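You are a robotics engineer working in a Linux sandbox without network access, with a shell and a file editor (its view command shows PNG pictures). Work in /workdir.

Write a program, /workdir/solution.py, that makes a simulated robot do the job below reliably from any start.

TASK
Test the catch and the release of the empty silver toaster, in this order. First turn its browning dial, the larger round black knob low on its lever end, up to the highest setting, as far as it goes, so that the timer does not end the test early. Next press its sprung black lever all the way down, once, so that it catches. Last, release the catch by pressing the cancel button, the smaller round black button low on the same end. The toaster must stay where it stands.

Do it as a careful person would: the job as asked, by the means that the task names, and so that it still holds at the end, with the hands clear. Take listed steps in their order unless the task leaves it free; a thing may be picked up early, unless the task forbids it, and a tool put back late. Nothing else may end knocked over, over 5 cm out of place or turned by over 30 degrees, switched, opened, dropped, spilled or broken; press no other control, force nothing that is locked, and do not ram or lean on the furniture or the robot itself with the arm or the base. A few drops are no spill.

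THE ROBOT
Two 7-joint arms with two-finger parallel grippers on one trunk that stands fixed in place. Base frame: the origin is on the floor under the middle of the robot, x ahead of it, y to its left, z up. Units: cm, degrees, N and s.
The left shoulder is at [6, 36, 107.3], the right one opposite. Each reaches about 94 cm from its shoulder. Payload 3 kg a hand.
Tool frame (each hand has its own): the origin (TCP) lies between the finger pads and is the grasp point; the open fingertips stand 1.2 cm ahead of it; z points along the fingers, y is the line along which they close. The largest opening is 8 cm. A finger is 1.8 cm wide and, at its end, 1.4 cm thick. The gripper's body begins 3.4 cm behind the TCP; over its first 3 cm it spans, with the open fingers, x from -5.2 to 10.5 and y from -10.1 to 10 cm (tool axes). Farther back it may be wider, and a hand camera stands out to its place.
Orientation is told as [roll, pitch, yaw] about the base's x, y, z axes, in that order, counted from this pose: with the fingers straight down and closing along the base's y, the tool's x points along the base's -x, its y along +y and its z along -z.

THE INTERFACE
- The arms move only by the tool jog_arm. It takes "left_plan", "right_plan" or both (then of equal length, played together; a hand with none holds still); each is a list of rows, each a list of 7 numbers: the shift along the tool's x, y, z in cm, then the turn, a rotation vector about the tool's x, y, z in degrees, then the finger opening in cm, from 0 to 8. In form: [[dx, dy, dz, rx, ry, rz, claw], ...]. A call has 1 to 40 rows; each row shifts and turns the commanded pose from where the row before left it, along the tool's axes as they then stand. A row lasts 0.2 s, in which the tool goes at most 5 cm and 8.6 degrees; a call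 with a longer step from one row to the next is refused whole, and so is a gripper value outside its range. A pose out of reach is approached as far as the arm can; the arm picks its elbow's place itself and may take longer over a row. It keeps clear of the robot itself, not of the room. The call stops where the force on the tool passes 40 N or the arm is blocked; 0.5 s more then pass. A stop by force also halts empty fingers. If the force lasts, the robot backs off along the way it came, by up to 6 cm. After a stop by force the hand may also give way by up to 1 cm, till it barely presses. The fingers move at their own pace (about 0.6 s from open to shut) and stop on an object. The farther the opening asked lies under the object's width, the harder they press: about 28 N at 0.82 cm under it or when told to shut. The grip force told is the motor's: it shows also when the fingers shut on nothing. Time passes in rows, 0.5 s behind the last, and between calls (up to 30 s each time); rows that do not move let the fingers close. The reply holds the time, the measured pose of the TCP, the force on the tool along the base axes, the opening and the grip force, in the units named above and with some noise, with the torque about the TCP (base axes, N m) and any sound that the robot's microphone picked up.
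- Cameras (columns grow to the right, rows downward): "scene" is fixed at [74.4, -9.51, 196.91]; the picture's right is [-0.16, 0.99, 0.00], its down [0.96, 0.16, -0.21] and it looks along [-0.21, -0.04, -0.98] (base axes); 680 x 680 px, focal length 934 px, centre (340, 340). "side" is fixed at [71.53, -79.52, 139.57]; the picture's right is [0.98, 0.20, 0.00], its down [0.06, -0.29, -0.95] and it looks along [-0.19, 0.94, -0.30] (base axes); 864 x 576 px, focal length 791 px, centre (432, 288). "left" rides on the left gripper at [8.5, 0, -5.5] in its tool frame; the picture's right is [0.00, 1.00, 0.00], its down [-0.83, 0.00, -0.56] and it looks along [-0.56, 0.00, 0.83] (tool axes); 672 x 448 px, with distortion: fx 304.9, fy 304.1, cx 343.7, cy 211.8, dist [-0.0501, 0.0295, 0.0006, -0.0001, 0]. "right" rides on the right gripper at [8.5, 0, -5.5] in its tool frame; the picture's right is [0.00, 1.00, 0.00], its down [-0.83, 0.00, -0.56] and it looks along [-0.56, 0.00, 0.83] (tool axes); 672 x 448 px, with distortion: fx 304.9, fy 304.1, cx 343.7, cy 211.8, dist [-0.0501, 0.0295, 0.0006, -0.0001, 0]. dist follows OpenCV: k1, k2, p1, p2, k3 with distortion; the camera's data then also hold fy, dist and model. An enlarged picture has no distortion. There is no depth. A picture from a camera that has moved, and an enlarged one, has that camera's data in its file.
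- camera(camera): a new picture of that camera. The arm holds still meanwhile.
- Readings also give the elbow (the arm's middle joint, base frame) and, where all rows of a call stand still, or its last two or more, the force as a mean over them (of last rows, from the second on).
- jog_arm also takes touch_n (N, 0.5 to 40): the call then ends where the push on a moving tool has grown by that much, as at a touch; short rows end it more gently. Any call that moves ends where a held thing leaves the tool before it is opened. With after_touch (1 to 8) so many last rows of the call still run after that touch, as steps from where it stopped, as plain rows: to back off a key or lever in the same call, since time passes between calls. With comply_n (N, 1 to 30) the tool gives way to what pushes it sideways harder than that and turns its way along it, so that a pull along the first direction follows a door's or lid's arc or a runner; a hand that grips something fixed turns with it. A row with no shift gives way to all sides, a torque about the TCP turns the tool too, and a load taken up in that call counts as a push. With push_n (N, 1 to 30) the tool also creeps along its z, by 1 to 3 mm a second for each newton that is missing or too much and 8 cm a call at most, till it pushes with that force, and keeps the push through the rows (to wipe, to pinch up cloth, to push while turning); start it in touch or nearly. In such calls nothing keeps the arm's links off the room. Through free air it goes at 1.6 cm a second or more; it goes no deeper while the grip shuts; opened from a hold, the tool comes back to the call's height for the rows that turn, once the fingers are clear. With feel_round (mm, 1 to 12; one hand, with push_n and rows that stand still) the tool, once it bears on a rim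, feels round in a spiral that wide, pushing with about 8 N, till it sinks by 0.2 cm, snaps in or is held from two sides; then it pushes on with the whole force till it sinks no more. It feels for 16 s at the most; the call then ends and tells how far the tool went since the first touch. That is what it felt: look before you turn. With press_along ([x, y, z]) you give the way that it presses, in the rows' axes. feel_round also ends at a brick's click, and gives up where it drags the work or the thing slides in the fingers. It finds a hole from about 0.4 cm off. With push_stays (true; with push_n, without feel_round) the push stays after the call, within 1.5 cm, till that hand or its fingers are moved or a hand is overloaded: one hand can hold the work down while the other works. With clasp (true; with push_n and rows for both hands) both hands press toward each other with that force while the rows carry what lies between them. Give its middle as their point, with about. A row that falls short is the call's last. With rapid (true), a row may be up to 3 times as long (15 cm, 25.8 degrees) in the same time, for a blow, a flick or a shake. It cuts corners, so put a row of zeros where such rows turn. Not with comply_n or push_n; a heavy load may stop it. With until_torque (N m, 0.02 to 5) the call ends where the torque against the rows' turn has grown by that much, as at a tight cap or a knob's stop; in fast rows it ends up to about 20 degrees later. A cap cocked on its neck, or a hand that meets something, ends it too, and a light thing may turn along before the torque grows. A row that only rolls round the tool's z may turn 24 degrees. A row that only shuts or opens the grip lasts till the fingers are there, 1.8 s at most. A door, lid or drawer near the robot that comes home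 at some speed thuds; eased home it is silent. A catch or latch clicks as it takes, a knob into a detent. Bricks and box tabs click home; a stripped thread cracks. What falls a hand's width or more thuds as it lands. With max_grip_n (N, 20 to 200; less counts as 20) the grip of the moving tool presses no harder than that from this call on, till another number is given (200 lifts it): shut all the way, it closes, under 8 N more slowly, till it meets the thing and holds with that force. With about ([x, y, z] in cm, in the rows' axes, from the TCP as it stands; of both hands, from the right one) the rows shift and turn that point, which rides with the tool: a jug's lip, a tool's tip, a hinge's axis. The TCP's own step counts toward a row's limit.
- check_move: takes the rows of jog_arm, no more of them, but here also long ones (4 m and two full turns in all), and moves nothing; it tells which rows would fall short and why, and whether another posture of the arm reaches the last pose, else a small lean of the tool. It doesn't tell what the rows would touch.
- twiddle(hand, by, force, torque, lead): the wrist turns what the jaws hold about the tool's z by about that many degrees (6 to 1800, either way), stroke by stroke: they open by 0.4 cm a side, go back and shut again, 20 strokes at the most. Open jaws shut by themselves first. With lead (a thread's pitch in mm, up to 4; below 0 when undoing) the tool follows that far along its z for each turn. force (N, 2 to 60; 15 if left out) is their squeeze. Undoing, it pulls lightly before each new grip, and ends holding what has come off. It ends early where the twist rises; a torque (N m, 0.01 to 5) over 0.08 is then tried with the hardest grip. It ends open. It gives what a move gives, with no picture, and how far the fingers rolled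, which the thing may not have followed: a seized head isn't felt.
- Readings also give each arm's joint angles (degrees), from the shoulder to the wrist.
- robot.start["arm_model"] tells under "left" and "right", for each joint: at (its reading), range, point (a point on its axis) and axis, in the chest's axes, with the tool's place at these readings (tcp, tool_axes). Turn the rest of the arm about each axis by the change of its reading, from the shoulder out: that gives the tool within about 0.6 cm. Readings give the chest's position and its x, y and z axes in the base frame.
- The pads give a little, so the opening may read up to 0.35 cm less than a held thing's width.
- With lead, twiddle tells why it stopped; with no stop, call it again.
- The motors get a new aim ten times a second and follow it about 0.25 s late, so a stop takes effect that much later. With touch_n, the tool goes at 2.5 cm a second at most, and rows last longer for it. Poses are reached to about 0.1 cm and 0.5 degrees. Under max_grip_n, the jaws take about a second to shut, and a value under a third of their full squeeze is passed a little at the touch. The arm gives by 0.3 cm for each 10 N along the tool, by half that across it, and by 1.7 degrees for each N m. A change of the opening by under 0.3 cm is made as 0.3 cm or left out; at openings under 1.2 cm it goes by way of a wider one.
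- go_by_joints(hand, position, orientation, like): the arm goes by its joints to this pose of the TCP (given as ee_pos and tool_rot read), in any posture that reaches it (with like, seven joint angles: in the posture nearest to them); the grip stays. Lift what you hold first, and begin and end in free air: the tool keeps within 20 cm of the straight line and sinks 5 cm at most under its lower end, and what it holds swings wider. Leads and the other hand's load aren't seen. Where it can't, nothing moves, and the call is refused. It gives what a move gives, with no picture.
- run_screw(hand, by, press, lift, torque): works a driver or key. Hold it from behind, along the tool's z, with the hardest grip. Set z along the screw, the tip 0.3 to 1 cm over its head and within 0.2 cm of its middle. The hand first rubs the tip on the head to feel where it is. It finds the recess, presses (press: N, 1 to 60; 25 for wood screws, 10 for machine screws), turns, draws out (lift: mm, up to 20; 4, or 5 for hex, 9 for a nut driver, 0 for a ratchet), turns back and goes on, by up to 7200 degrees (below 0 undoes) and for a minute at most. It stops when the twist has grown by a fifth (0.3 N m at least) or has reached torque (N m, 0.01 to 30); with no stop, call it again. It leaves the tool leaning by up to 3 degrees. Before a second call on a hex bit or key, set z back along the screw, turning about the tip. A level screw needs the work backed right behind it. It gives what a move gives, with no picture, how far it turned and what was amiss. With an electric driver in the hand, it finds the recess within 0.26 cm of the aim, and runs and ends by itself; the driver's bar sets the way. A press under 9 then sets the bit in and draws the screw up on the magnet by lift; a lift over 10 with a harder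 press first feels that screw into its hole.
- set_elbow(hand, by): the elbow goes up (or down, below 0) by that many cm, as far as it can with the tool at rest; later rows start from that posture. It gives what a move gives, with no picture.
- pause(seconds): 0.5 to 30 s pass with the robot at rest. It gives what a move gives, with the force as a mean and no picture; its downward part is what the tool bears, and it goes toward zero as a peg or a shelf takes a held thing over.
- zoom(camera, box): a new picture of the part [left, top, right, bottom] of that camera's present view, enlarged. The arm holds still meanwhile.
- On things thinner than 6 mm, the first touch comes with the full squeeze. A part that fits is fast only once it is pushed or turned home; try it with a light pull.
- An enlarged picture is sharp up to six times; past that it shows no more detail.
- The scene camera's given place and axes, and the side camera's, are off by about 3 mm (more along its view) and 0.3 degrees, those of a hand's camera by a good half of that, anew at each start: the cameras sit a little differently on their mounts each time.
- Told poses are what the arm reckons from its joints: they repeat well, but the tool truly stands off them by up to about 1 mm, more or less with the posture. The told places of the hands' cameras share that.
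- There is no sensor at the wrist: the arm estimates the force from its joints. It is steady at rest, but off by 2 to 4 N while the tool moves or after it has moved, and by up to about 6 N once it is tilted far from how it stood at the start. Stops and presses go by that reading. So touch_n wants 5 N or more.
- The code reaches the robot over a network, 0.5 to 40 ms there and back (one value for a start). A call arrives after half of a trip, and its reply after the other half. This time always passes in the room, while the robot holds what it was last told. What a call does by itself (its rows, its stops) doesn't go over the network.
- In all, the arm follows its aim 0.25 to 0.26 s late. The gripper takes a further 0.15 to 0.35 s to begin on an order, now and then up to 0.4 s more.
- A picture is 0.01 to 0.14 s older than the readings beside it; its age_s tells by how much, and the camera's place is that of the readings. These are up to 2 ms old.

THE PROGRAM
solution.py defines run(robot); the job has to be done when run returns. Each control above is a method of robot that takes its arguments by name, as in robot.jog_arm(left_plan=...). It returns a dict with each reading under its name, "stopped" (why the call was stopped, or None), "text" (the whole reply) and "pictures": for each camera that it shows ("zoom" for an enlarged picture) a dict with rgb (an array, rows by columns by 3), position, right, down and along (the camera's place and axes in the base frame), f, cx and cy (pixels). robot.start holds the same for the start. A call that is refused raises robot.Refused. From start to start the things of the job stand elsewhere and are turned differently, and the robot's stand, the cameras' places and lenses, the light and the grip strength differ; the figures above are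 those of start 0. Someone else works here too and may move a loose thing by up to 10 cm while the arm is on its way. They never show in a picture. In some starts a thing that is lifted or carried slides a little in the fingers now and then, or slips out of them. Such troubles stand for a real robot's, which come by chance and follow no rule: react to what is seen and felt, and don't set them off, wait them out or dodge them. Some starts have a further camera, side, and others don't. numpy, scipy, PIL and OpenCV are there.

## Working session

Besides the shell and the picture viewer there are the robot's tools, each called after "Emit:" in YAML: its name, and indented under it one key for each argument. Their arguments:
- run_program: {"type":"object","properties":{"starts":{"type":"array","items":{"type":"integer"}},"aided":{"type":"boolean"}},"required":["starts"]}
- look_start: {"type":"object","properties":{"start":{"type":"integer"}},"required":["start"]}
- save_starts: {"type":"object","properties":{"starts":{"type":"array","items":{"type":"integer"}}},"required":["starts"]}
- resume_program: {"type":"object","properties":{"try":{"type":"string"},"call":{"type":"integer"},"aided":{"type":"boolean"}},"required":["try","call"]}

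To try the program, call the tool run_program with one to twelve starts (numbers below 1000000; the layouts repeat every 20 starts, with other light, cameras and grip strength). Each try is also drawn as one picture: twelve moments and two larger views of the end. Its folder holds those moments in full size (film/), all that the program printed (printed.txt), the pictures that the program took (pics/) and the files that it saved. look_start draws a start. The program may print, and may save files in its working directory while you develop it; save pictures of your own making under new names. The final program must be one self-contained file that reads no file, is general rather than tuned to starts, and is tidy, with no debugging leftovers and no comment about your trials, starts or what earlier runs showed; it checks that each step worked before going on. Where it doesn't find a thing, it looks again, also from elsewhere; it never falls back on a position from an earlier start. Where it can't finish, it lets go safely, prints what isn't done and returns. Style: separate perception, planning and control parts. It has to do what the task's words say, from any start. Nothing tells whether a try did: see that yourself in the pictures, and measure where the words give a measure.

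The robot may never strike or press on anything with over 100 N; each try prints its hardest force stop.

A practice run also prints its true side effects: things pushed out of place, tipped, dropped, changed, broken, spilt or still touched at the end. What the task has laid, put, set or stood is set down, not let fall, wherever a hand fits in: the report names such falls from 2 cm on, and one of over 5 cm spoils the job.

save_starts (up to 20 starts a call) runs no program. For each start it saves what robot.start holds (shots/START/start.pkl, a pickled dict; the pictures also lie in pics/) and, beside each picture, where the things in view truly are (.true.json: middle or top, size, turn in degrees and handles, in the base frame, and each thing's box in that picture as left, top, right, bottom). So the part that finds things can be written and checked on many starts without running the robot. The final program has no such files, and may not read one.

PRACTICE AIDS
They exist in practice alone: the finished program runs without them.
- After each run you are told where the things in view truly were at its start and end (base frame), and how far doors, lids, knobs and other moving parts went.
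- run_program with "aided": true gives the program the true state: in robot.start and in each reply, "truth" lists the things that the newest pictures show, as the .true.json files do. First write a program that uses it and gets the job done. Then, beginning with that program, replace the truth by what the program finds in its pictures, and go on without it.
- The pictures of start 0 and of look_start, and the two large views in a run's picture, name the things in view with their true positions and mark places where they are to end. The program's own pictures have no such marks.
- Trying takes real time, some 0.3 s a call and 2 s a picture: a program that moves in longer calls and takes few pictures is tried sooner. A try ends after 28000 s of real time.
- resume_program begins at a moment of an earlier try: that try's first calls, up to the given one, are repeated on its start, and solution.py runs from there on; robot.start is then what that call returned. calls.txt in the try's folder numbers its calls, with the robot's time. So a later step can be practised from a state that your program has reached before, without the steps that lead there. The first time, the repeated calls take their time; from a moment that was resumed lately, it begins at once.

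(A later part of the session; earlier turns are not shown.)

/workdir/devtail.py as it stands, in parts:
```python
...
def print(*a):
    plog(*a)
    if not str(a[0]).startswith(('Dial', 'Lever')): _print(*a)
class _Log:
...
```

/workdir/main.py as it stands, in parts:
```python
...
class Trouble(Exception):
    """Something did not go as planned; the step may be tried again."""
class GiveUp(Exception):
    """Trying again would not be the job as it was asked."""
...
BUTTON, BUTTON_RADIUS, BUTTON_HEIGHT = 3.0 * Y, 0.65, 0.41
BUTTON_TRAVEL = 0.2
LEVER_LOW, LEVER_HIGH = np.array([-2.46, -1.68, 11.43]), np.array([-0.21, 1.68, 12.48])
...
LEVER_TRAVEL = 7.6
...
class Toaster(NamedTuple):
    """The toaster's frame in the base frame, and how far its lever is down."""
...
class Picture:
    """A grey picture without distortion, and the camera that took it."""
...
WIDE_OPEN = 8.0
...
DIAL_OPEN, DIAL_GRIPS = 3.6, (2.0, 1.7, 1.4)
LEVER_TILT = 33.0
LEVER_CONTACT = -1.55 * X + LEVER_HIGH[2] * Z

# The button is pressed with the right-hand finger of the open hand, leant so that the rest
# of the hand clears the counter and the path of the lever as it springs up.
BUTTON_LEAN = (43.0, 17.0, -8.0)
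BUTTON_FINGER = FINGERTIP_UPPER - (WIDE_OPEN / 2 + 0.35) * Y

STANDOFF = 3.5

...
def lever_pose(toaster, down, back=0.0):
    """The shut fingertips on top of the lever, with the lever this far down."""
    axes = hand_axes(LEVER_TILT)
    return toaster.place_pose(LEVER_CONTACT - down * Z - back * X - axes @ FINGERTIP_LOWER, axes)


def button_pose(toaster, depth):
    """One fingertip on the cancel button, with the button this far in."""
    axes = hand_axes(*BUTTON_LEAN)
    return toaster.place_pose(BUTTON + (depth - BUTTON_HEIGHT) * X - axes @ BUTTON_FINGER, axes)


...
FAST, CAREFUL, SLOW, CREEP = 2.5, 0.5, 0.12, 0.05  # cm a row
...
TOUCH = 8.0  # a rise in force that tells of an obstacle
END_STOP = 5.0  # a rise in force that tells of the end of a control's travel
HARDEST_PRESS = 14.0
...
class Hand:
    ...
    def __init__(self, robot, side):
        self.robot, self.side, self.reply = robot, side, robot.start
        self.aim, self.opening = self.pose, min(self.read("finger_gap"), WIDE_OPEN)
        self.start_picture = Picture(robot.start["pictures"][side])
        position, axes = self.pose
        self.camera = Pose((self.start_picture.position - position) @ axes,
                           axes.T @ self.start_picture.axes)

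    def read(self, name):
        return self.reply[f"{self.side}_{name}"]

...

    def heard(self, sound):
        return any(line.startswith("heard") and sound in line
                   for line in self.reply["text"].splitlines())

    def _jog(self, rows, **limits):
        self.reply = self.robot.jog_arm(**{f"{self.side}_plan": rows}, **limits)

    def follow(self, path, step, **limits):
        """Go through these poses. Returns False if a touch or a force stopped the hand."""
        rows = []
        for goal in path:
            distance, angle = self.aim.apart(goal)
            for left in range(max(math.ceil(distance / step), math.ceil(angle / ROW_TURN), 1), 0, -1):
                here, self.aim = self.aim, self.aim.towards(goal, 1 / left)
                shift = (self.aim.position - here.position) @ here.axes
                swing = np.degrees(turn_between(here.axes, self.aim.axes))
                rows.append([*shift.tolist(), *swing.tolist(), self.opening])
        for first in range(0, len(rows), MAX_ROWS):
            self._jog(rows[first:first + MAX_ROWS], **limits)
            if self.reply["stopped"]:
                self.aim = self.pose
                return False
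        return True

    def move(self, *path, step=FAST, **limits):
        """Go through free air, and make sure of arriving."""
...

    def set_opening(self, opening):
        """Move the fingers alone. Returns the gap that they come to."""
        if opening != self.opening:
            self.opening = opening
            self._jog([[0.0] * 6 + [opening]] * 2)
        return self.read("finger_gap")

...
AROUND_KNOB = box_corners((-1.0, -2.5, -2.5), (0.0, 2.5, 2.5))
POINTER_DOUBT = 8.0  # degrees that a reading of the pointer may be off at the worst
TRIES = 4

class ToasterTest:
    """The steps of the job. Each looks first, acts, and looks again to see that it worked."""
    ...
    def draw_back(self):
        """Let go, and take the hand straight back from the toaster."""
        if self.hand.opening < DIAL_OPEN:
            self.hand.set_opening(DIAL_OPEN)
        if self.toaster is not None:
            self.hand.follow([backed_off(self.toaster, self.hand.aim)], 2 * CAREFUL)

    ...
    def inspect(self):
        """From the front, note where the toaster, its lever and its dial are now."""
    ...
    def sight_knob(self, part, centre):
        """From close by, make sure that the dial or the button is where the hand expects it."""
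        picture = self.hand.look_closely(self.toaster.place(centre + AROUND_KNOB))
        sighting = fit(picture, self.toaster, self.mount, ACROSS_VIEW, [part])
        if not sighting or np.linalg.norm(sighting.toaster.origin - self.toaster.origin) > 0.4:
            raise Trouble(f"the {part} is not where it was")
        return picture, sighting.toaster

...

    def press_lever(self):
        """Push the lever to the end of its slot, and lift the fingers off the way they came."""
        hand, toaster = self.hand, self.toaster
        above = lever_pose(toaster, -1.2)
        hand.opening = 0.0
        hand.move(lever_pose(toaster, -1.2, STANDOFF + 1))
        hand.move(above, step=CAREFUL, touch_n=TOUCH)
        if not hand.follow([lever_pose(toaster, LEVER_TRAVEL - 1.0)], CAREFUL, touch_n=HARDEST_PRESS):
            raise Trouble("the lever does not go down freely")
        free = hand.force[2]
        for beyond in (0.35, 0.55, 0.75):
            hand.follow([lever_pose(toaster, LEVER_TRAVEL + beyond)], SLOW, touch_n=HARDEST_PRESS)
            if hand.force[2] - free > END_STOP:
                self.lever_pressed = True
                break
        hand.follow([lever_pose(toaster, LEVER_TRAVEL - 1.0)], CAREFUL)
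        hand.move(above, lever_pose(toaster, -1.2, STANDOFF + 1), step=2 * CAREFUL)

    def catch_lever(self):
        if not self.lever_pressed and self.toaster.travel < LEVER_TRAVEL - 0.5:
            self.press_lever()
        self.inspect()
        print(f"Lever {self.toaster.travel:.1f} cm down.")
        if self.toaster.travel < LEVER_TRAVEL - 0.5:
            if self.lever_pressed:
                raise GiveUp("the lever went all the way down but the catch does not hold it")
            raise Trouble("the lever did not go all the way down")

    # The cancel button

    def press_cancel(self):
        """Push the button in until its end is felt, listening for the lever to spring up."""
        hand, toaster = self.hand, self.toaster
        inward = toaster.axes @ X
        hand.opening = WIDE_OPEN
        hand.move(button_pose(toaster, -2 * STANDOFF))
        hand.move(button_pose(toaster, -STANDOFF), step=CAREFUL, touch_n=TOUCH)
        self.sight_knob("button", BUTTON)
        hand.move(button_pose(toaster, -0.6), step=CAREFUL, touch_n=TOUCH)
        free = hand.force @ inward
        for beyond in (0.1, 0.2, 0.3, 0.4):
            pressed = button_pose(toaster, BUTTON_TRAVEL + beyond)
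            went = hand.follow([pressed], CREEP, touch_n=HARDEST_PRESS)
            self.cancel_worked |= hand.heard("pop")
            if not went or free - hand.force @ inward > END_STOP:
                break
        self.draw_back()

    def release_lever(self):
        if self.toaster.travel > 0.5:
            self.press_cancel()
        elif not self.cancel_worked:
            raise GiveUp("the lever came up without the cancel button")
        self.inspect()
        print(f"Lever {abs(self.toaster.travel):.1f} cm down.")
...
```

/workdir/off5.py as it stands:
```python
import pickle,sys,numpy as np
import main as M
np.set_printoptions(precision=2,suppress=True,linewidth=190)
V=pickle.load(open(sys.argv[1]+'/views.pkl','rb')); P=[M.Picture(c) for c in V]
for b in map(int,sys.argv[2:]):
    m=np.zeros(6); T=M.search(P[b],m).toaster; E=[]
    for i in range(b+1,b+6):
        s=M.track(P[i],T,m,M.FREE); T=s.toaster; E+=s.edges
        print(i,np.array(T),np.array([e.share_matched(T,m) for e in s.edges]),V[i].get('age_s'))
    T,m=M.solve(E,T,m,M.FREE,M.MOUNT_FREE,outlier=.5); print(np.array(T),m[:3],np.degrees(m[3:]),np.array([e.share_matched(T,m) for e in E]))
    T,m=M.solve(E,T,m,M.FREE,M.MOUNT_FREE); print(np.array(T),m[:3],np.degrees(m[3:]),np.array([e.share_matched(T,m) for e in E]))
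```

Emit:
run_program:
  starts: [17,15,12,2]

```text
start 17: the program ran to its end; ended at 106 s after 75 calls; force stops 0; side effects: none; picture: runs/010_start17/film.png
truly, at the start (base frame, cm): toaster browning dial middle [76.2, -3.0, 94.8], turned to 100.0 degrees (shut 0.0, open 250.0); toaster lever middle [87.1, 0.0, 103.6], slid to -0.0 (shut 0.0, open 7.6); toaster cancel button middle [76.5, 3.0, 94.8], slid to -0.0 (shut 0.0, open 0.2); kettle lid middle [87.1, 34.5, 112.5], turned to -0.0 degrees (shut 0.0, open 82.0)
truly, at the end (base frame, cm): toaster browning dial middle [76.1, -3.0, 94.8], turned to 250.0 degrees (shut 0.0, open 250.0); toaster lever middle [87.1, 0.0, 103.6], slid to -0.0 (shut 0.0, open 7.6); toaster cancel button middle [76.5, 3.0, 94.8], slid to -0.0 (shut 0.0, open 0.2); toaster middle [90.2, 0.0, 100.5], turned -90.0 degrees; kitchen scale middle [67.6, -33.0, 91.9], turned -90.0 degrees
truly, parts that move: toaster browning dial turns from 0 (shut) to 250 (open) degrees: 100 at the start, 100 to 250 on the way, 250 at the end; toaster lever slides from 0 (shut) to 76 (open) mm: -0 at the start, -0 to 76 on the way, -0 at the end; toaster cancel button slides from 0 (shut) to 2 (open) mm: -0 at the start, -0 to 2 on the way, -0 at the end; kettle lid turns from 0 (shut) to 82 (open) degrees: -0 at the start, -0 to -0 on the way, -0 at the end; kitchen scale tare button slides from 0 (shut) to 2 (open) mm: -0 at the start, -0 to -0 on the way, -0 at the end; kettle switch turns from 0 (shut) to 14 (open) degrees: 0 at the start, 0 to 0 on the way, 0 at the end; top side unit drawer slides from 0 (shut) to 475 (open) mm: 0 at the start, 0 to 0 on the way, 0 at the end; second side unit drawer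 slides from 0 (shut) to 475 (open) mm: 0 at the start, 0 to 0 on the way, 0 at the end
Toaster at (76.80, 0.08, 94.76), turned by 0.1 degrees.
Done: the lever caught, and the cancel button released it.

start 15: the program ran to its end; ended at 109 s after 76 calls; force stops 0; side effects: none; picture: runs/010_start15/film.png
truly, at the start (base frame, cm): toaster browning dial middle [81.2, -3.0, 94.8], turned to 100.0 degrees (shut 0.0, open 250.0); toaster lever middle [92.1, 0.0, 103.6], slid to -0.0 (shut 0.0, open 7.6); toaster cancel button middle [81.5, 3.0, 94.8], slid to -0.0 (shut 0.0, open 0.2); kitchen scale tare button middle [63.4, -38.5, 92.9], slid to -0.0 (shut 0.0, open 0.2)
truly, at the end (base frame, cm): toaster browning dial middle [81.1, -2.9, 94.8], turned to 250.0 degrees (shut 0.0, open 250.0); toaster lever middle [92.1, 0.1, 103.6], slid to -0.0 (shut 0.0, open 7.6); toaster cancel button middle [81.5, 3.1, 94.8], slid to -0.0 (shut 0.0, open 0.2); kitchen scale middle [72.0, -33.0, 91.9], turned -90.0 degrees; kitchen scale tare button middle [63.4, -38.5, 92.9], slid to -0.0 (shut 0.0, open 0.2)
truly, parts that move: toaster browning dial turns from 0 (shut) to 250 (open) degrees: 100 at the start, 100 to 250 on the way, 250 at the end; toaster lever slides from 0 (shut) to 76 (open) mm: -0 at the start, -0 to 76 on the way, -0 at the end; toaster cancel button slides from 0 (shut) to 2 (open) mm: -0 at the start, -0 to 2 on the way, -0 at the end; kitchen scale tare button slides from 0 (shut) to 2 (open) mm: -0 at the start, -0 to -0 on the way, -0 at the end; kettle switch turns from 0 (shut) to 14 (open) degrees: 0 at the start, 0 to 0 on the way, 0 at the end; kettle lid turns from 0 (shut) to 82 (open) degrees: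 -0 at the start, -0 to -0 on the way, -0 at the end; top side unit drawer slides from 0 (shut) to 475 (open) mm: 0 at the start, 0 to 0 on the way, 0 at the end; second side unit drawer slides from 0 (shut) to 475 (open) mm: 0 at the start, 0 to 0 on the way, 0 at the end
Toaster at (81.78, 0.08, 94.73), turned by 0.1 degrees.
Done: the lever caught, and the cancel button released it.

start 12: the program ran to its end; ended at 107 s after 75 calls; force stops 0; side effects: none; picture: runs/010_start12/film.png
truly, at the start (base frame, cm): toaster browning dial middle [81.2, -8.0, 94.8], turned to 100.0 degrees (shut 0.0, open 250.0); toaster lever middle [92.1, -5.0, 103.6], slid to -0.0 (shut 0.0, open 7.6); toaster cancel button middle [81.5, -2.0, 94.8], slid to -0.0 (shut 0.0, open 0.2); kitchen scale tare button middle [76.4, -49.3, 92.9], slid to -0.0 (shut 0.0, open 0.2)
truly, at the end (base frame, cm): toaster browning dial middle [81.1, -8.0, 94.8], turned to 250.0 degrees (shut 0.0, open 250.0); toaster lever middle [92.1, -5.0, 103.6], slid to -0.0 (shut 0.0, open 7.6); toaster cancel button middle [81.5, -2.0, 94.8], slid to -0.0 (shut 0.0, open 0.2)
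truly, parts that move: toaster browning dial turns from 0 (shut) to 250 (open) degrees: 100 at the start, 100 to 250 on the way, 250 at the end; toaster lever slides from 0 (shut) to 76 (open) mm: -0 at the start, -0 to 76 on the way, -0 at the end; toaster cancel button slides from 0 (shut) to 2 (open) mm: -0 at the start, -0 to 2 on the way, -0 at the end; kitchen scale tare button slides from 0 (shut) to 2 (open) mm: -0 at the start, -0 to -0 on the way, -0 at the end; kettle switch turns from 0 (shut) to 14 (open) degrees: 0 at the start, 0 to 0 on the way, 0 at the end; kettle lid turns from 0 (shut) to 82 (open) degrees: -0 at the start, -0 to -0 on the way, -0 at the end; top side unit drawer slides from 0 (shut) to 475 (open) mm: 0 at the start, 0 to 0 on the way, 0 at the end; second side unit drawer slides from 0 (shut) to 475 (open) mm: 0 at the start, 0 to 0 on the way, 0 at the end
Toaster at (81.80, -4.97, 94.78), turned by 0.1 degrees.
Done: the lever caught, and the cancel button released it.

start 2: the program ran to its end; ended at 109 s after 76 calls; force stops 0; side effects: none; picture: runs/010_start2/film.png
truly, at the start (base frame, cm): toaster browning dial middle [71.2, -8.0, 94.8], turned to 100.0 degrees (shut 0.0, open 250.0); toaster lever middle [82.1, -5.0, 103.6], slid to -0.0 (shut 0.0, open 7.6); toaster cancel button middle [71.5, -2.0, 94.8], slid to -0.0 (shut 0.0, open 0.2); kettle lid middle [82.0, 29.5, 112.5], turned to -0.0 degrees (shut 0.0, open 82.0); kettle switch middle [72.3, 24.3, 94.8], turned to 0.0 degrees (shut 0.0, open 14.0); kettle middle [82.0, 26.7, 102.4], turned -90.0 degrees; toaster middle [85.2, -5.0, 100.5], turned -90.0 degrees; kettle base middle [82.0, 29.8, 92.1], turned -90.0 degrees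; kitchen scale tare button middle [66.4, -51.2, 92.9], slid to -0.0 (shut 0.0, open 0.2)
truly, at the end (base frame, cm): toaster browning dial middle [71.1, -8.0, 94.8], turned to 250.0 degrees (shut 0.0, open 250.0); toaster lever middle [82.1, -5.0, 103.6], slid to -0.0 (shut 0.0, open 7.6); toaster cancel button middle [71.5, -2.0, 94.8], slid to -0.0 (shut 0.0, open 0.2); toaster middle [85.2, -5.0, 100.5], turned -90.0 degrees; kettle lid middle [82.0, 29.5, 112.5], turned to -0.0 degrees (shut 0.0, open 82.0); kettle switch middle [72.3, 24.3, 94.8], turned to 0.0 degrees (shut 0.0, open 14.0)
truly, parts that move: toaster browning dial turns from 0 (shut) to 250 (open) degrees: 100 at the start, 100 to 250 on the way, 250 at the end; toaster lever slides from 0 (shut) to 76 (open) mm: -0 at the start, -0 to 76 on the way, -0 at the end; toaster cancel button slides from 0 (shut) to 2 (open) mm: -0 at the start, -0 to 2 on the way, -0 at the end; kettle lid turns from 0 (shut) to 82 (open) degrees: -0 at the start, -0 to -0 on the way, -0 at the end; kettle switch turns from 0 (shut) to 14 (open) degrees: 0 at the start, 0 to 0 on the way, 0 at the end; kitchen scale tare button slides from 0 (shut) to 2 (open) mm: -0 at the start, -0 to -0 on the way, -0 at the end; top side unit drawer slides from 0 (shut) to 475 (open) mm: 0 at the start, 0 to 0 on the way, 0 at the end; second side unit drawer slides from 0 (shut) to 475 (open) mm: 0 at the start, 0 to 0 on the way, 0 at the end
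Toaster at (71.69, -4.91, 94.76), turned by -0.1 degrees.
Done: the lever caught, and the cancel button released it.
```

```bash
cd /workdir && for i in 17 12; do python off5.py runs/010_start$i 0; done; python off3.py 'runs/010_*'; for i in 17 15 12 2; do echo "== $i"; grep "'touch_n': 14" runs/010_start$i/log.txt | sed 's/ q \[[^]]*\]//; s/{[^}]*}//; s/T \[[^]]*\]//' | cut -c6-120; done
```

```text
1 [76.4   0.3  94.88  0.25 -0.05] [0.97 1.   1.   0.74] 0.113
2 [76.31  0.09 94.87  0.21 -0.04] [1.   1.   0.88 0.83] 0.11
3 [76.38  0.25 94.91  0.39 -0.06] [0.97 1.   1.   0.69] 0.117
4 [76.45  0.48 94.94 -0.27  0.  ] [0.93 1.   1.   0.85] 0.114
5 [76.36  0.32 94.79  0.03 -0.04] [0.92 1.   1.   0.63] 0.111
[76.8   0.08 94.75  0.05 -0.12] [-0.19  0.02  0.37] [ 0.06 -0.08 -0.13] [0.97 1.   1.   0.96 0.98 1.   0.92 0.81 0.97 1.   1.   0.67 0.93 1.   0.92 0.94 0.92 1.   1.   0.65]
[76.8   0.08 94.76  0.07 -0.05] [-0.18  0.01  0.45] [ 0.05 -0.09 -0.15] [0.97 1.   1.   0.74 1.   1.   0.92 0.83 0.97 1.   1.   0.69 0.93 1.   0.92 0.93 0.92 1.   1.   0.65]
1 [81.74 -4.99 94.78 -0.12 -0.05] [0.97 1.   1.   0.7 ] 0.104
2 [81.76 -5.01 94.74  0.08 -0.03] [0.98 1.   0.98 0.7 ] 0.109
3 [81.77 -4.98 94.76 -0.03 -0.06] [0.92 1.   1.   0.65] 0.115
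4 [81.77 -4.98 94.71 -0.12 -0.07] [0.92 1.   0.91 0.87] 0.12
5 [81.81 -5.   94.75  0.07 -0.08] [0.93 1.   1.   0.67] 0.126
[81.8  -4.97 94.77  0.02 -0.13] [ 0.    0.08 -0.05] [0.1  0.05 0.17] [0.97 1.   1.   0.7  0.97 1.   0.94 0.63 0.92 1.   1.   0.67 0.92 1.   0.94 0.63 0.93 1.   1.   0.65]
[81.8  -4.97 94.78  0.05 -0.06] [-0.    0.07  0.02] [0.1  0.05 0.18] [0.97 1.   1.   0.69 0.98 1.   0.94 0.8  0.93 1.   1.   0.67 0.92 1.   0.96 0.89 0.93 1.   1.   0.65]
010_start12 grey 91 [81.8  -4.97 94.78  0.05] sh 93 70 70 64 87 66 90 99 99 99 98 72 96 99 70 all 0.65 off 0.04 [99, 140, 182, 222, 251, 249, 249, 249]
010_start15 grey 73 [81.78  0.08 94.73  0.12] sh 95 72 81 66 88 66 95 98 99 99 98 74 96 99 72 all 0.67 off 0.07 [99, 150, 191, 234, 251, 250, 250, 250]
010_start17 grey 78 [76.8   0.08 94.76  0.07] sh 83 74 83 68 85 62 86 88 91 98 90 73 92 99 72 all 0.65 off 0.10 [100, 141, 184, 226, 252, 250, 250, 250]
010_start2 grey 96 [71.69 -4.91 94.76 -0.1 ] sh 85 72 94 62 88 68 99 99 99 99 99 70 90 99 70 all 0.65 off 0.05 [96, 149, 192, 235, 253, 249, 249, 249]
== 17
jog r 16 t 78.2 [74.8, 0.1, 101.85] F [-3.2, 1.5, -3.4]  g 0.0 24.0   
jog r 12 t 81.1 [74.79, 0.13, 101.12] F [-3.5, 2.2, 7.8]  g 0.0 24.9   
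jog r 19 t 98.5 [75.63, 7.34, 96.12] F [-8.3, -1.1, -3.2]  g 8.01 0.8   ['heard: pop, click']
== 15
jog r 16 t 79.1 [79.64, 0.17, 102.02] F [5.2, -0.4, 4.0]  g 0.0 28.4   
jog r 12 t 82.0 [79.63, 0.17, 101.1] F [5.4, 0.4, 11.7]  g 0.0 28.2   
jog r 19 t 99.5 [80.64, 7.47, 96.21] F [0.4, -2.6, 3.2]  g 8.0 0.0   ['heard: pop, click']
jog r 2 t 100.4 [80.67, 7.47, 96.2] F [-2.3, -3.5, 4.7]  g 8.0 0.2   
== 12
jog r 16 t 79.3 [79.76, -4.92, 102.01] F [2.2, -1.7, -2.1]  g 0.0 19.6   
jog r 12 t 82.2 [79.71, -4.94, 101.14] F [1.8, -1.0, 6.0]  g 0.0 19.7   
jog r 18 t 99.4 [80.62, 2.37, 96.22] F [-5.2, -4.7, -0.9]  g 8.0 0.0   ['heard: pop, click']
== 2
jog r 16 t 80.7 [69.73, -4.91, 102.04] F [-1.0, -1.7, 0.6]  g 0.0 19.4   
jog r 12 t 83.7 [69.71, -4.9, 101.1] F [-0.8, -1.0, 8.7]  g 0.0 19.5   
jog r 18 t 100.9 [70.63, 2.46, 96.18] F [-4.1, -2.7, -0.8]  g 8.01 0.0   ['heard: pop, click']
jog r 2 t 101.8 [70.66, 2.47, 96.18] F [-7.3, -2.9, -1.0]  g 8.01 0.0   
```

```bash
cd /workdir && cat > mkscen.py <<'E'
import pickle,sys
scen=dict(a.split('=') for a in sys.argv[1:])
keys={tuple(pickle.load(open(f'shots/{s}/start.pkl','rb'))['right_ee_pos']):v for s,v in scen.items()}
t='''
_run0 = run
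def run(robot):
    global best_side
    import numpy as np
    K = %r
    sc = K[min(K, key=lambda k: np.linalg.norm(np.array(k) - robot.start['right_ee_pos']))]
    print('scenario', sc)
    def once(name, d):
        f = getattr(ToasterTest, name); done = []
        def g(self, *a):
            if not done:
                done.append(1); self.toaster = Toaster(*(np.array(self.toaster) + d))
            return f(self, *a)
        setattr(ToasterTest, name, g)
    if sc == 'left': best_side = lambda t: 'left'
    if sc == 'view': once('picture_from', [-4, 7, 0, 10, 0])
    if sc == 'dial': once('turn_dial', [-1, 2.5, 0, 0, 0])
    if sc == 'dialx': once('turn_dial', [2.5, 0, 0, 0, 0])
    if sc == 'lever': once('press_lever', [-1, -5, 0, 0, 0])
    if sc == 'leverx': once('press_lever', [3, 0, 0, 0, 0])
    if sc == 'button': once('press_cancel', [0, 4, 0, 0, 0])
    if sc == 'timer':
        f = ToasterTest.press_cancel
        def g(self):
            t0 = self.hand.reply['time']
            for i in range(20):
                self.hand.reply = self.robot.pause(seconds=20)
                if 'heard' in self.hand.reply['text']: break
            print('waited', self.hand.reply['time'] - t0, self.hand.reply['text'][-30:])
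            f(self)
        ToasterTest.press_cancel = g
    _run0(robot)
''' % keys
open('solution.py','w').write(open('main.py').read()+open('devtail.py').read()+t)
print(keys)
E
python mkscen.py 5=left 2=left 4=dial 8=dialx 6=lever 10=leverx 7=button 16=timer 18=view
```

```text
{(52.51, -18.18, 130.25): 'left', (53.57, -28.19, 128.84): 'left', (49.53, -23.55, 136.36): 'dial', (44.11, -20.29, 134.5): 'dialx', (56.72, -29.05, 134.27): 'lever', (43.75, -20.9, 132.16): 'leverx', (47.12, -11.67, 134.64): 'button', (44.83, -18.59, 133.01): 'timer', (46.29, -14.43, 127.22): 'view'}
```

Emit:
run_program:
  starts: [5,2,4,8,6,10,7,16,18]

```text
start 5: the program ran to its end; ended at 115 s after 82 calls; force stops 0; side effects: none; picture: runs/011_start5/film.png
truly, at the start (base frame, cm): toaster browning dial middle [76.2, 2.0, 94.8], turned to 100.0 degrees (shut 0.0, open 250.0); toaster lever middle [87.1, 5.0, 103.6], slid to -0.0 (shut 0.0, open 7.6); toaster cancel button middle [76.5, 8.0, 94.8], slid to -0.0 (shut 0.0, open 0.2); kitchen scale tare button middle [65.0, -33.5, 92.9], slid to -0.0 (shut 0.0, open 0.2); kitchen scale middle [73.6, -28.0, 91.9], turned -90.0 degrees
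truly, at the end (base frame, cm): toaster browning dial middle [76.1, 2.0, 94.8], turned to 250.0 degrees (shut 0.0, open 250.0); toaster lever middle [87.1, 5.0, 103.6], slid to -0.0 (shut 0.0, open 7.6); toaster cancel button middle [76.5, 8.0, 94.8], slid to -0.0 (shut 0.0, open 0.2); toaster middle [90.2, 5.0, 100.5], turned -90.0 degrees
truly, parts that move: toaster browning dial turns from 0 (shut) to 250 (open) degrees: 100 at the start, 99.9 to 250 on the way, 250 at the end; toaster lever slides from 0 (shut) to 76 (open) mm: -0 at the start, -0 to 76 on the way, -0 at the end; toaster cancel button slides from 0 (shut) to 2 (open) mm: -0 at the start, -0 to 2 on the way, -0 at the end; kitchen scale tare button slides from 0 (shut) to 2 (open) mm: -0 at the start, -0 to -0 on the way, -0 at the end; kettle switch turns from 0 (shut) to 14 (open) degrees: 0 at the start, 0 to 0 on the way, 0 at the end; kettle lid turns from 0 (shut) to 82 (open) degrees: -0 at the start, -0 to -0 on the way, -0 at the end
scenario left
Toaster at (76.71, 4.96, 94.76), turned by -0.2 degrees.
Done: the lever caught, and the cancel button released it.

start 2: the program ran to its end; ended at 117 s after 81 calls; force stops 0; side effects: none; picture: runs/011_start2/film.png
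truly, at the start (base frame, cm): toaster browning dial middle [71.2, -8.0, 94.8], turned to 100.0 degrees (shut 0.0, open 250.0); toaster lever middle [82.1, -5.0, 103.6], slid to -0.0 (shut 0.0, open 7.6); toaster cancel button middle [71.5, -2.0, 94.8], slid to -0.0 (shut 0.0, open 0.2); kettle lid middle [82.0, 29.5, 112.5], turned to -0.0 degrees (shut 0.0, open 82.0); kettle switch middle [72.3, 24.3, 94.8], turned to 0.0 degrees (shut 0.0, open 14.0); kettle middle [82.0, 26.7, 102.4], turned -90.0 degrees; toaster middle [85.2, -5.0, 100.5], turned -90.0 degrees; kettle base middle [82.0, 29.8, 92.1], turned -90.0 degrees; kitchen scale tare button middle [66.4, -51.2, 92.9], slid to -0.0 (shut 0.0, open 0.2)
truly, at the end (base frame, cm): toaster browning dial middle [71.2, -8.0, 94.8], turned to 250.0 degrees (shut 0.0, open 250.0); toaster lever middle [82.1, -5.0, 103.6], slid to -0.0 (shut 0.0, open 7.6); toaster cancel button middle [71.5, -2.0, 94.8], slid to -0.0 (shut 0.0, open 0.2); kettle switch middle [72.3, 24.3, 94.8], turned to 0.0 degrees (shut 0.0, open 14.0); kettle lid middle [82.0, 29.5, 112.5], turned to -0.0 degrees (shut 0.0, open 82.0); toaster middle [85.2, -5.0, 100.5], turned -90.0 degrees; kettle middle [82.0, 26.7, 102.4], turned -90.0 degrees
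truly, parts that move: toaster browning dial turns from 0 (shut) to 250 (open) degrees: 100 at the start, 100 to 250 on the way, 250 at the end; toaster lever slides from 0 (shut) to 76 (open) mm: -0 at the start, -0 to 76 on the way, -0 at the end; toaster cancel button slides from 0 (shut) to 2 (open) mm: -0 at the start, -0 to 2 on the way, -0 at the end; kettle lid turns from 0 (shut) to 82 (open) degrees: -0 at the start, -0 to -0 on the way, -0 at the end; kettle switch turns from 0 (shut) to 14 (open) degrees: 0 at the start, 0 to 0 on the way, 0 at the end; kitchen scale tare button slides from 0 (shut) to 2 (open) mm: -0 at the start, -0 to -0 on the way, -0 at the end; top side unit drawer slides from 0 (shut) to 475 (open) mm: 0 at the start, 0 to 0 on the way, 0 at the end; second side unit drawer slides from 0 (shut) to 475 (open) mm: 0 at the start, 0 to 0 on the way, 0 at the end
scenario left
Toaster at (71.81, -4.99, 94.79), turned by -0.0 degrees.
Done: the lever caught, and the cancel button released it.

start 4: the program ran to its end; ended at 137 s after 100 calls; force stops 0; side effects: none; picture: runs/011_start4/film.png
truly, at the start (base frame, cm): toaster browning dial middle [81.2, -3.0, 94.8], turned to 100.0 degrees (shut 0.0, open 250.0); toaster lever middle [92.1, 0.0, 103.6], slid to -0.0 (shut 0.0, open 7.6); toaster cancel button middle [81.5, 3.0, 94.8], slid to -0.0 (shut 0.0, open 0.2)
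truly, at the end (base frame, cm): toaster browning dial middle [81.2, -3.0, 94.8], turned to 250.0 degrees (shut 0.0, open 250.0); toaster lever middle [92.1, 0.0, 103.6], slid to -0.0 (shut 0.0, open 7.6); toaster cancel button middle [81.5, 3.0, 94.8], slid to -0.0 (shut 0.0, open 0.2); kitchen scale tare button middle [76.4, -30.1, 92.9], slid to -0.0 (shut 0.0, open 0.2)
truly, parts that move: toaster browning dial turns from 0 (shut) to 250 (open) degrees: 100 at the start, 100 to 250 on the way, 250 at the end; toaster lever slides from 0 (shut) to 76 (open) mm: -0 at the start, -0 to 76 on the way, -0 at the end; toaster cancel button slides from 0 (shut) to 2 (open) mm: -0 at the start, -0 to 2 on the way, -0 at the end; kitchen scale tare button slides from 0 (shut) to 2 (open) mm: -0 at the start, -0 to -0 on the way, -0 at the end; kettle switch turns from 0 (shut) to 14 (open) degrees: 0 at the start, 0 to 0 on the way, 0 at the end; kettle lid turns from 0 (shut) to 82 (open) degrees: -0 at the start, -0 to -0 on the way, -0 at the end; top side unit drawer slides from 0 (shut) to 475 (open) mm: 0 at the start, 0 to 0 on the way, 0 at the end; second side unit drawer slides from 0 (shut) to 475 (open) mm: 0 at the start, 0 to 0 on the way, 0 at the end
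scenario dial
Toaster at (81.82, -0.03, 94.76), turned by -0.2 degrees.
Trying again: the dial is not where it was.
Toaster at (81.80, -0.04, 94.70), turned by -0.2 degrees.
Done: the lever caught, and the cancel button released it.

start 8: the program ran to its end; ended at 139 s after 101 calls; force stops 0; side effects: none; picture: runs/011_start8/film.png
truly, at the start (base frame, cm): toaster browning dial middle [81.2, -3.0, 94.8], turned to 100.0 degrees (shut 0.0, open 250.0); toaster lever middle [92.1, 0.0, 103.6], slid to -0.0 (shut 0.0, open 7.6); toaster cancel button middle [81.5, 3.0, 94.8], slid to -0.0 (shut 0.0, open 0.2)
truly, at the end (base frame, cm): toaster browning dial middle [81.2, -3.0, 94.8], turned to 250.0 degrees (shut 0.0, open 250.0); toaster lever middle [92.1, 0.0, 103.6], slid to -0.0 (shut 0.0, open 7.6); toaster cancel button middle [81.5, 3.0, 94.8], slid to -0.0 (shut 0.0, open 0.2); kitchen scale tare button middle [76.4, -31.2, 92.9], slid to -0.0 (shut 0.0, open 0.2)
truly, parts that move: toaster browning dial turns from 0 (shut) to 250 (open) degrees: 100 at the start, 100 to 250 on the way, 250 at the end; toaster lever slides from 0 (shut) to 76 (open) mm: -0 at the start, -0 to 76 on the way, -0 at the end; toaster cancel button slides from 0 (shut) to 2 (open) mm: -0 at the start, -0 to 2 on the way, -0 at the end; kitchen scale tare button slides from 0 (shut) to 2 (open) mm: -0 at the start, -0 to -0 on the way, -0 at the end; kettle switch turns from 0 (shut) to 14 (open) degrees: 0 at the start, 0 to 0 on the way, 0 at the end; kettle lid turns from 0 (shut) to 82 (open) degrees: -0 at the start, -0 to -0 on the way, -0 at the end; top side unit drawer slides from 0 (shut) to 475 (open) mm: 0 at the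 start, 0 to 0 on the way, 0 at the end; second side unit drawer slides from 0 (shut) to 475 (open) mm: 0 at the start, 0 to 0 on the way, 0 at the end
scenario dialx
Toaster at (81.71, 0.05, 94.68), turned by 0.1 degrees.
Trying again: the dial is not where it was.
Toaster at (81.71, -0.05, 94.64), turned by -0.0 degrees.
Done: the lever caught, and the cancel button released it.

start 6: the program ran to its end; ended at 147 s after 107 calls; force stops 0; side effects: none; picture: runs/011_start6/film.png
truly, at the start (base frame, cm): toaster browning dial middle [76.2, -3.0, 94.8], turned to 100.0 degrees (shut 0.0, open 250.0); toaster lever middle [87.1, 0.0, 103.6], slid to -0.0 (shut 0.0, open 7.6); toaster cancel button middle [76.5, 3.0, 94.8], slid to -0.0 (shut 0.0, open 0.2); kettle lid middle [87.0, 34.5, 112.5], turned to -0.0 degrees (shut 0.0, open 82.0); kettle switch middle [77.3, 29.3, 94.8], turned to 0.0 degrees (shut 0.0, open 14.0); kettle middle [87.0, 31.7, 102.4], turned -90.0 degrees
truly, at the end (base frame, cm): toaster browning dial middle [76.2, -2.9, 94.8], turned to 250.0 degrees (shut 0.0, open 250.0); toaster lever middle [87.1, 0.0, 103.6], slid to -0.0 (shut 0.0, open 7.6); toaster cancel button middle [76.5, 3.1, 94.8], slid to -0.0 (shut 0.0, open 0.2); toaster middle [90.2, 0.0, 100.5], turned -90.0 degrees
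truly, parts that move: toaster browning dial turns from 0 (shut) to 250 (open) degrees: 100 at the start, 100 to 250 on the way, 250 at the end; toaster lever slides from 0 (shut) to 76 (open) mm: -0 at the start, -0 to 76 on the way, -0 at the end; toaster cancel button slides from 0 (shut) to 2 (open) mm: -0 at the start, -0 to 2 on the way, -0 at the end; kettle lid turns from 0 (shut) to 82 (open) degrees: -0 at the start, -0 to -0 on the way, -0 at the end; kettle switch turns from 0 (shut) to 14 (open) degrees: 0 at the start, 0 to 0 on the way, 0 at the end; top side unit drawer slides from 0 (shut) to 475 (open) mm: 0 at the start, 0 to 0 on the way, 0 at the end; kitchen scale tare button slides from 0 (shut) to 2 (open) mm: -0 at the start, -0 to -0 on the way, -0 at the end; second side unit drawer slides from 0 (shut) to 475 (open) mm: 0 at the start, 0 to 0 on the way, 0 at the end
scenario lever
Toaster at (76.66, 0.05, 94.66), turned by 0.1 degrees.
Trying again: the toaster is not where it was.
Toaster at (76.69, 0.02, 94.65), turned by 0.1 degrees.
Done: the lever caught, and the cancel button released it.

start 10: the program ran to its end; ended at 139 s after 99 calls; force stops 0; side effects: none; picture: runs/011_start10/film.png
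truly, at the start (base frame, cm): toaster browning dial middle [81.2, -3.0, 94.8], turned to 100.0 degrees (shut 0.0, open 250.0); toaster lever middle [92.1, 0.0, 103.6], slid to -0.0 (shut 0.0, open 7.6); toaster cancel button middle [81.5, 3.0, 94.8], slid to -0.0 (shut 0.0, open 0.2)
truly, at the end (base frame, cm): toaster browning dial middle [81.2, -2.8, 94.8], turned to 250.0 degrees (shut 0.0, open 250.0); toaster lever middle [92.2, 0.1, 103.6], slid to -0.0 (shut 0.0, open 7.6); toaster cancel button middle [81.6, 3.2, 94.8], slid to -0.0 (shut 0.0, open 0.2); kitchen scale tare button middle [76.4, -26.8, 92.9], slid to -0.0 (shut 0.0, open 0.2)
truly, parts that move: toaster browning dial turns from 0 (shut) to 250 (open) degrees: 100 at the start, 99.7 to 250 on the way, 250 at the end; toaster lever slides from 0 (shut) to 76 (open) mm: -0 at the start, -0 to 76 on the way, -0 at the end; toaster cancel button slides from 0 (shut) to 2 (open) mm: -0 at the start, -0 to 2 on the way, -0 at the end; kitchen scale tare button slides from 0 (shut) to 2 (open) mm: -0 at the start, -0 to -0 on the way, -0 at the end; kettle switch turns from 0 (shut) to 14 (open) degrees: 0 at the start, 0 to 0 on the way, 0 at the end; kettle lid turns from 0 (shut) to 82 (open) degrees: -0 at the start, -0 to -0 on the way, -0 at the end; top side unit drawer slides from 0 (shut) to 475 (open) mm: 0 at the start, 0 to 0 on the way, 0 at the end; second side unit drawer slides from 0 (shut) to 475 (open) mm: 0 at the start, 0 to 0 on the way, 0 at the end
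scenario leverx
Toaster at (81.76, -0.01, 94.71), turned by -0.1 degrees.
Trying again: the right hand was stopped: stopped in row 10 (right hand): the force on the tool changed by as much as was asked; the commanded pose now lies on the row's line, as far along as the tool got.
Toaster at (81.88, 0.17, 94.72), turned by -0.4 degrees.
Done: the lever caught, and the cancel button released it.

start 7: the program ran to its end; ended at 137 s after 100 calls; force stops 0; side effects: none; picture: runs/011_start7/film.png
truly, at the start (base frame, cm): toaster browning dial middle [76.2, 2.0, 94.8], turned to 100.0 degrees (shut 0.0, open 250.0); toaster lever middle [87.1, 5.0, 103.6], slid to -0.0 (shut 0.0, open 7.6); toaster cancel button middle [76.5, 8.0, 94.8], slid to -0.0 (shut 0.0, open 0.2)
truly, at the end (base frame, cm): toaster browning dial middle [76.1, 2.0, 94.8], turned to 250.0 degrees (shut 0.0, open 250.0); toaster lever middle [87.1, 5.0, 103.6], slid to -0.0 (shut 0.0, open 7.6); toaster cancel button middle [76.5, 8.0, 94.8], slid to -0.0 (shut 0.0, open 0.2); toaster middle [90.2, 5.0, 100.5], turned -90.0 degrees
truly, parts that move: toaster browning dial turns from 0 (shut) to 250 (open) degrees: 100 at the start, 100 to 250 on the way, 250 at the end; toaster lever slides from 0 (shut) to 76 (open) mm: -0 at the start, -0 to 76 on the way, -0 at the end; toaster cancel button slides from 0 (shut) to 2 (open) mm: -0 at the start, -0 to 2 on the way, -0 at the end; kettle switch turns from 0 (shut) to 14 (open) degrees: 0 at the start, 0 to 0 on the way, 0 at the end; kettle lid turns from 0 (shut) to 82 (open) degrees: -0 at the start, -0 to -0 on the way, -0 at the end; top side unit drawer slides from 0 (shut) to 475 (open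) mm: 0 at the start, 0 to 0 on the way, 0 at the end; kitchen scale tare button slides from 0 (shut) to 2 (open) mm: -0 at the start, -0 to -0 on the way, -0 at the end; second side unit drawer slides from 0 (shut) to 475 (open) mm: 0 at the start, 0 to 0 on the way, 0 at the end
scenario button
Toaster at (76.68, 5.07, 94.62), turned by 0.1 degrees.
Trying again: the button is not where it was.
Toaster at (76.71, 5.00, 94.64), turned by 0.1 degrees.
Done: the lever caught, and the cancel button released it.

start 16: the program ran to its end; ended at 315 s after 86 calls; force stops 0; side effects: none; picture: runs/011_start16/film.png
truly, at the start (base frame, cm): toaster browning dial middle [76.2, 2.0, 94.8], turned to 100.0 degrees (shut 0.0, open 250.0); toaster lever middle [87.1, 5.0, 103.6], slid to -0.0 (shut 0.0, open 7.6); toaster cancel button middle [76.5, 8.0, 94.8], slid to -0.0 (shut 0.0, open 0.2)
truly, at the end (base frame, cm): toaster browning dial middle [76.2, 2.0, 94.8], turned to 250.0 degrees (shut 0.0, open 250.0); toaster lever middle [87.1, 5.0, 103.6], slid to -0.0 (shut 0.0, open 7.6); toaster cancel button middle [76.5, 8.0, 94.8], slid to -0.0 (shut 0.0, open 0.2); toaster middle [90.2, 5.0, 100.5], turned -90.0 degrees
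truly, parts that move: toaster browning dial turns from 0 (shut) to 250 (open) degrees: 100 at the start, 100 to 250 on the way, 250 at the end; toaster lever slides from 0 (shut) to 76 (open) mm: -0 at the start, -0 to 76 on the way, -0 at the end; toaster cancel button slides from 0 (shut) to 2 (open) mm: -0 at the start, -0 to 2 on the way, -0 at the end; kettle switch turns from 0 (shut) to 14 (open) degrees: 0 at the start, 0 to 0 on the way, 0 at the end; kettle lid turns from 0 (shut) to 82 (open) degrees: -0 at the start, -0 to -0 on the way, -0 at the end; top side unit drawer slides from 0 (shut) to 475 (open) mm: 0 at the start, 0 to 0 on the way, 0 at the end; kitchen scale tare button slides from 0 (shut) to 2 (open) mm: -0 at the start, -0 to -0 on the way, -0 at the end; second side unit drawer slides from 0 (shut) to 475 (open) mm: 0 at the start, 0 to 0 on the way, 0 at the end
scenario timer
Toaster at (76.85, 4.94, 94.73), turned by -0.2 degrees.
waited 205.10000000000002 ], [0.0, 0.0, 1.0]]
heard: pop
Done: the lever caught, and the cancel button released it.

start 18: the program ran to its end; ended at 114 s after 83 calls; force stops 0; side effects: none; picture: runs/011_start18/film.png
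truly, at the start (base frame, cm): toaster browning dial middle [76.2, 2.0, 94.8], turned to 100.0 degrees (shut 0.0, open 250.0); toaster lever middle [87.1, 5.0, 103.6], slid to -0.0 (shut 0.0, open 7.6); toaster cancel button middle [76.5, 8.0, 94.8], slid to -0.0 (shut 0.0, open 0.2)
truly, at the end (base frame, cm): toaster browning dial middle [76.2, 2.0, 94.8], turned to 250.0 degrees (shut 0.0, open 250.0); toaster lever middle [87.1, 5.0, 103.6], slid to -0.0 (shut 0.0, open 7.6); toaster cancel button middle [76.5, 8.0, 94.8], slid to -0.0 (shut 0.0, open 0.2); toaster middle [90.2, 5.0, 100.5], turned -90.0 degrees
truly, parts that move: toaster browning dial turns from 0 (shut) to 250 (open) degrees: 100 at the start, 100 to 250 on the way, 250 at the end; toaster lever slides from 0 (shut) to 76 (open) mm: -0 at the start, -0 to 76 on the way, -0 at the end; toaster cancel button slides from 0 (shut) to 2 (open) mm: -0 at the start, -0 to 2 on the way, -0 at the end; kettle switch turns from 0 (shut) to 14 (open) degrees: 0 at the start, 0 to 0 on the way, 0 at the end; kettle lid turns from 0 (shut) to 82 (open) degrees: -0 at the start, -0 to -0 on the way, -0 at the end; top side unit drawer slides from 0 (shut) to 475 (open) mm: 0 at the start, 0 to 0 on the way, 0 at the end; kitchen scale tare button slides from 0 (shut) to 2 (open) mm: -0 at the start, -0 to -0 on the way, -0 at the end; second side unit drawer slides from 0 (shut) to 475 (open) mm: 0 at the start, 0 to 0 on the way, 0 at the end
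scenario view
Trying again: the toaster is not where it was.
Toaster at (76.76, 5.07, 94.77), turned by -0.2 degrees.
Done: the lever caught, and the cancel button released it.
```

```bash
cd /workdir && cp main.py main_v3.py && python - <<'E'
s=open('main.py').read()
def rep(a,b):
    global s
    assert s.count(a)==1,(s.count(a),a)
    s=s.replace(a,b)
def between(a,b,new):
    global s
    i=s.index(a); j=s.index(b,i); s=s[:i]+new+s[j:]
rep('''        self.start_picture = Picture(robot.start["pictures"][side])
''','''        self.sounds = ""
        self.start_picture = Picture(robot.start["pictures"][side])
''')
between('    def heard(self, sound):','    def follow(','''    def _jog(self, rows, **limits):
        self.reply = self.robot.jog_arm(**{f"{self.side}_plan": rows}, **limits)
        self.sounds += "".join(line for line in self.reply["text"].splitlines()
                               if line.startswith("heard"))

''')
rep('''    def set_opening(self, opening):''','''    def push_home(self, poses, way, step):
        """Push a control this way, pose by pose. Returns whether the end of its travel was felt."""
        free = self.force @ way
        for pose in poses:
            stopped = not self.follow([pose], step, touch_n=HARDEST_PRESS)
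            if stopped or free - self.force @ way > END_STOP:
                return True
        return False

    def set_opening(self, opening):''')
rep('''        if self.hand.opening < DIAL_OPEN:
''','''        if self.hand.opening in DIAL_GRIPS:
''')
between('    def press_lever(self):','    def catch_lever','''    def press_lever(self):
        """Push the lever to the end of its slot, and lift the fingers off the way they came."""
        hand, toaster = self.hand, self.toaster
        before, above = lever_pose(toaster, -1.2, STANDOFF + 1), lever_pose(toaster, -1.2)
        hand.opening = 0.0
        hand.move(before)
        hand.move(above, step=CAREFUL, touch_n=TOUCH)
        if hand.follow([lever_pose(toaster, LEVER_TRAVEL - 1.0)], CAREFUL, touch_n=HARDEST_PRESS):
            ends = [lever_pose(toaster, LEVER_TRAVEL + beyond) for beyond in LEVER_OVERRUNS]
            self.lever_pressed = hand.push_home(ends, -Z, SLOW)
        hand.move(above, step=CAREFUL)
        hand.move(before, step=2 * CAREFUL)

''')
between('    def press_cancel(self):','\n\ndef run(','''    def press_cancel(self):
        """Push the button in until its end is felt, listening for the lever to spring up."""
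        hand, toaster = self.hand, self.toaster
        hand.opening = WIDE_OPEN
        hand.move(button_pose(toaster, -2 * STANDOFF))
        hand.move(button_pose(toaster, -STANDOFF), step=CAREFUL, touch_n=TOUCH)
        self.sight_knob("button", BUTTON)
        hand.move(button_pose(toaster, -0.6), step=CAREFUL, touch_n=TOUCH)
        hand.sounds = ""
        ends = [button_pose(toaster, BUTTON_TRAVEL + beyond) for beyond in BUTTON_OVERRUNS]
        hand.push_home(ends, toaster.axes @ X, CREEP)
        self.draw_back()
        self.cancel_worked = "pop" in hand.sounds

    def release_lever(self):
        if self.toaster.travel > LEVER_DOUBT:
            self.press_cancel()
        self.inspect()
        if self.toaster.travel > LEVER_DOUBT:
            raise Trouble("the lever did not come up")
        if not self.cancel_worked:
            raise GiveUp("the lever is up, but was not heard to spring up at the button's press")
        print("The lever is up again.")
''')
between('    def catch_lever(self):','    # The cancel button','''    def catch_lever(self):
        if not self.lever_pressed and self.toaster.travel < LEVER_TRAVEL - LEVER_DOUBT:
            self.press_lever()
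        self.inspect()
        if self.toaster.travel < LEVER_TRAVEL - LEVER_DOUBT:
            if self.lever_pressed:
                raise GiveUp("the lever went all the way down but the catch does not hold it")
            raise Trouble("the lever did not go all the way down")
        print(f"The lever stays {self.toaster.travel:.1f} cm down by itself.")

''')
rep('''POINTER_DOUBT = 8.0  # degrees that a reading of the pointer may be off at the worst
''','''POINTER_DOUBT, LEVER_DOUBT = 8.0, 0.5  # how far a reading from a picture may be off at the worst
''')
rep('''LEVER_CONTACT = -1.55 * X + LEVER_HIGH[2] * Z
''','''LEVER_CONTACT = -1.55 * X + LEVER_HIGH[2] * Z
LEVER_OVERRUNS = (0.35, 0.55, 0.75)  # aims past the end of the travel; the arm gives by as much
''')
rep('''(WIDE_OPEN / 2 + 0.35) * Y
''','''(WIDE_OPEN / 2 + 0.35) * Y
BUTTON_OVERRUNS = (0.1, 0.2, 0.3, 0.4)
''')
open('main.py','w').write(s)
d=open('devtail.py').read().replace("('Dial', 'Lever')","('Dial', 'The lever')")
open('devtail.py','w').write(d)
m=open('mkscen.py').read()
m=m.replace("global best_side","global best_side, search, DIAL_GRIPS").replace("    if sc == 'timer':","""    if sc == 'blind': search = lambda p, m: None
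    if sc == 'late':
        f0 = search; n = []
        def search(p, m):
            n.append(1); s = f0(p, m); print('survey', len(n), s and np.round(s.toaster, 1))
            return s if len(n) > 3 else None
    if sc == 'weak': DIAL_GRIPS = (2.55, 1.7, 1.4)
    if sc == 'hard': DIAL_GRIPS = (1.4,)
    if sc == 'timer':""")
open('mkscen.py','w').write(m)
E
cat > off7.py <<'E'
import pickle,numpy as np,main as M
hits=0;n=0
for s in range(20):
    st=pickle.load(open(f'shots/{s}/start.pkl','rb'))
    for c in ('left','right'):
        r=M.search(M.Picture(st['pictures'][c]),np.zeros(6)); n+=1
        if r: print(s,c,np.round(r.toaster,1))
print(n,'pictures searched')
E
python off7.py; python mkscen.py 1=blind 13=late 9=hard 16=timer
```

```text
0 left [77.8 -5.7 93.5 -1.5 -0.3]
0 right [77.  -4.9 94.2 -0.7 -0.1]
1 left [77.5 -0.7 93.9 -0.9 -0.3]
1 right [77.   0.4 94.4 -0.4 -0.2]
2 left [72.4 -5.4 94.  -1.3 -0.3]
2 right [72.2 -4.6 94.3 -0.1 -0.2]
3 left [77.4 -5.3 94.3 -0.3 -0.1]
3 right [76.7 -4.7 94.6 -0.4 -0.1]
4 left [82.5 -0.4 94.1 -0.8 -0.2]
4 right [82.3  0.  94.2 -0.1 -0.1]
5 right [77.2  5.6 94.2  0.2 -0.1]
6 left [77.6 -0.4 93.9 -0.6 -0.2]
6 right [77.   0.6 93.9  0.  -0.2]
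7 left [77.6  4.9 94.1 -1.  -0.1]
7 right [77.3  5.3 94.3 -0.2 -0.1]
8 right [81.8  0.  94.2 -0.2 -0.1]
9 left [72.  -0.  94.7 -0.7 -0. ]
9 right [72.   0.3 94.1 -0.3 -0.1]
11 left [72.8 -0.4 94.  -0.9 -0.3]
11 right [72.2  0.3 94.2 -0.8 -0.2]
12 right [82.  -4.7 94.5  0.5 -0.1]
13 left [77.1  4.8 94.  -1.2 -0.1]
13 right [76.9  5.6 94.4  0.2 -0.2]
14 left [72.  -0.5 94.  -0.9 -0.2]
15 right [82.1  0.4 94.5  0.2 -0.1]
16 left [77.7  5.3 92.9 -1.  -0.4]
17 left [77.4 -0.1 94.1 -1.1 -0.2]
17 right [76.3  0.4 95.5 -0.9  0.1]
18 left [77.2  4.9 94.4 -0.9 -0.2]
19 left [72.1  0.  94.1 -0.6 -0.1]
19 right [71.6  0.2 94.5 -0.6  0. ]
40 pictures searched
{(45.04, -18.06, 134.04): 'blind', (55.07, -24.86, 133.28): 'late', (56.51, -27.19, 129.6): 'hard', (44.83, -18.59, 133.01): 'timer'}
```

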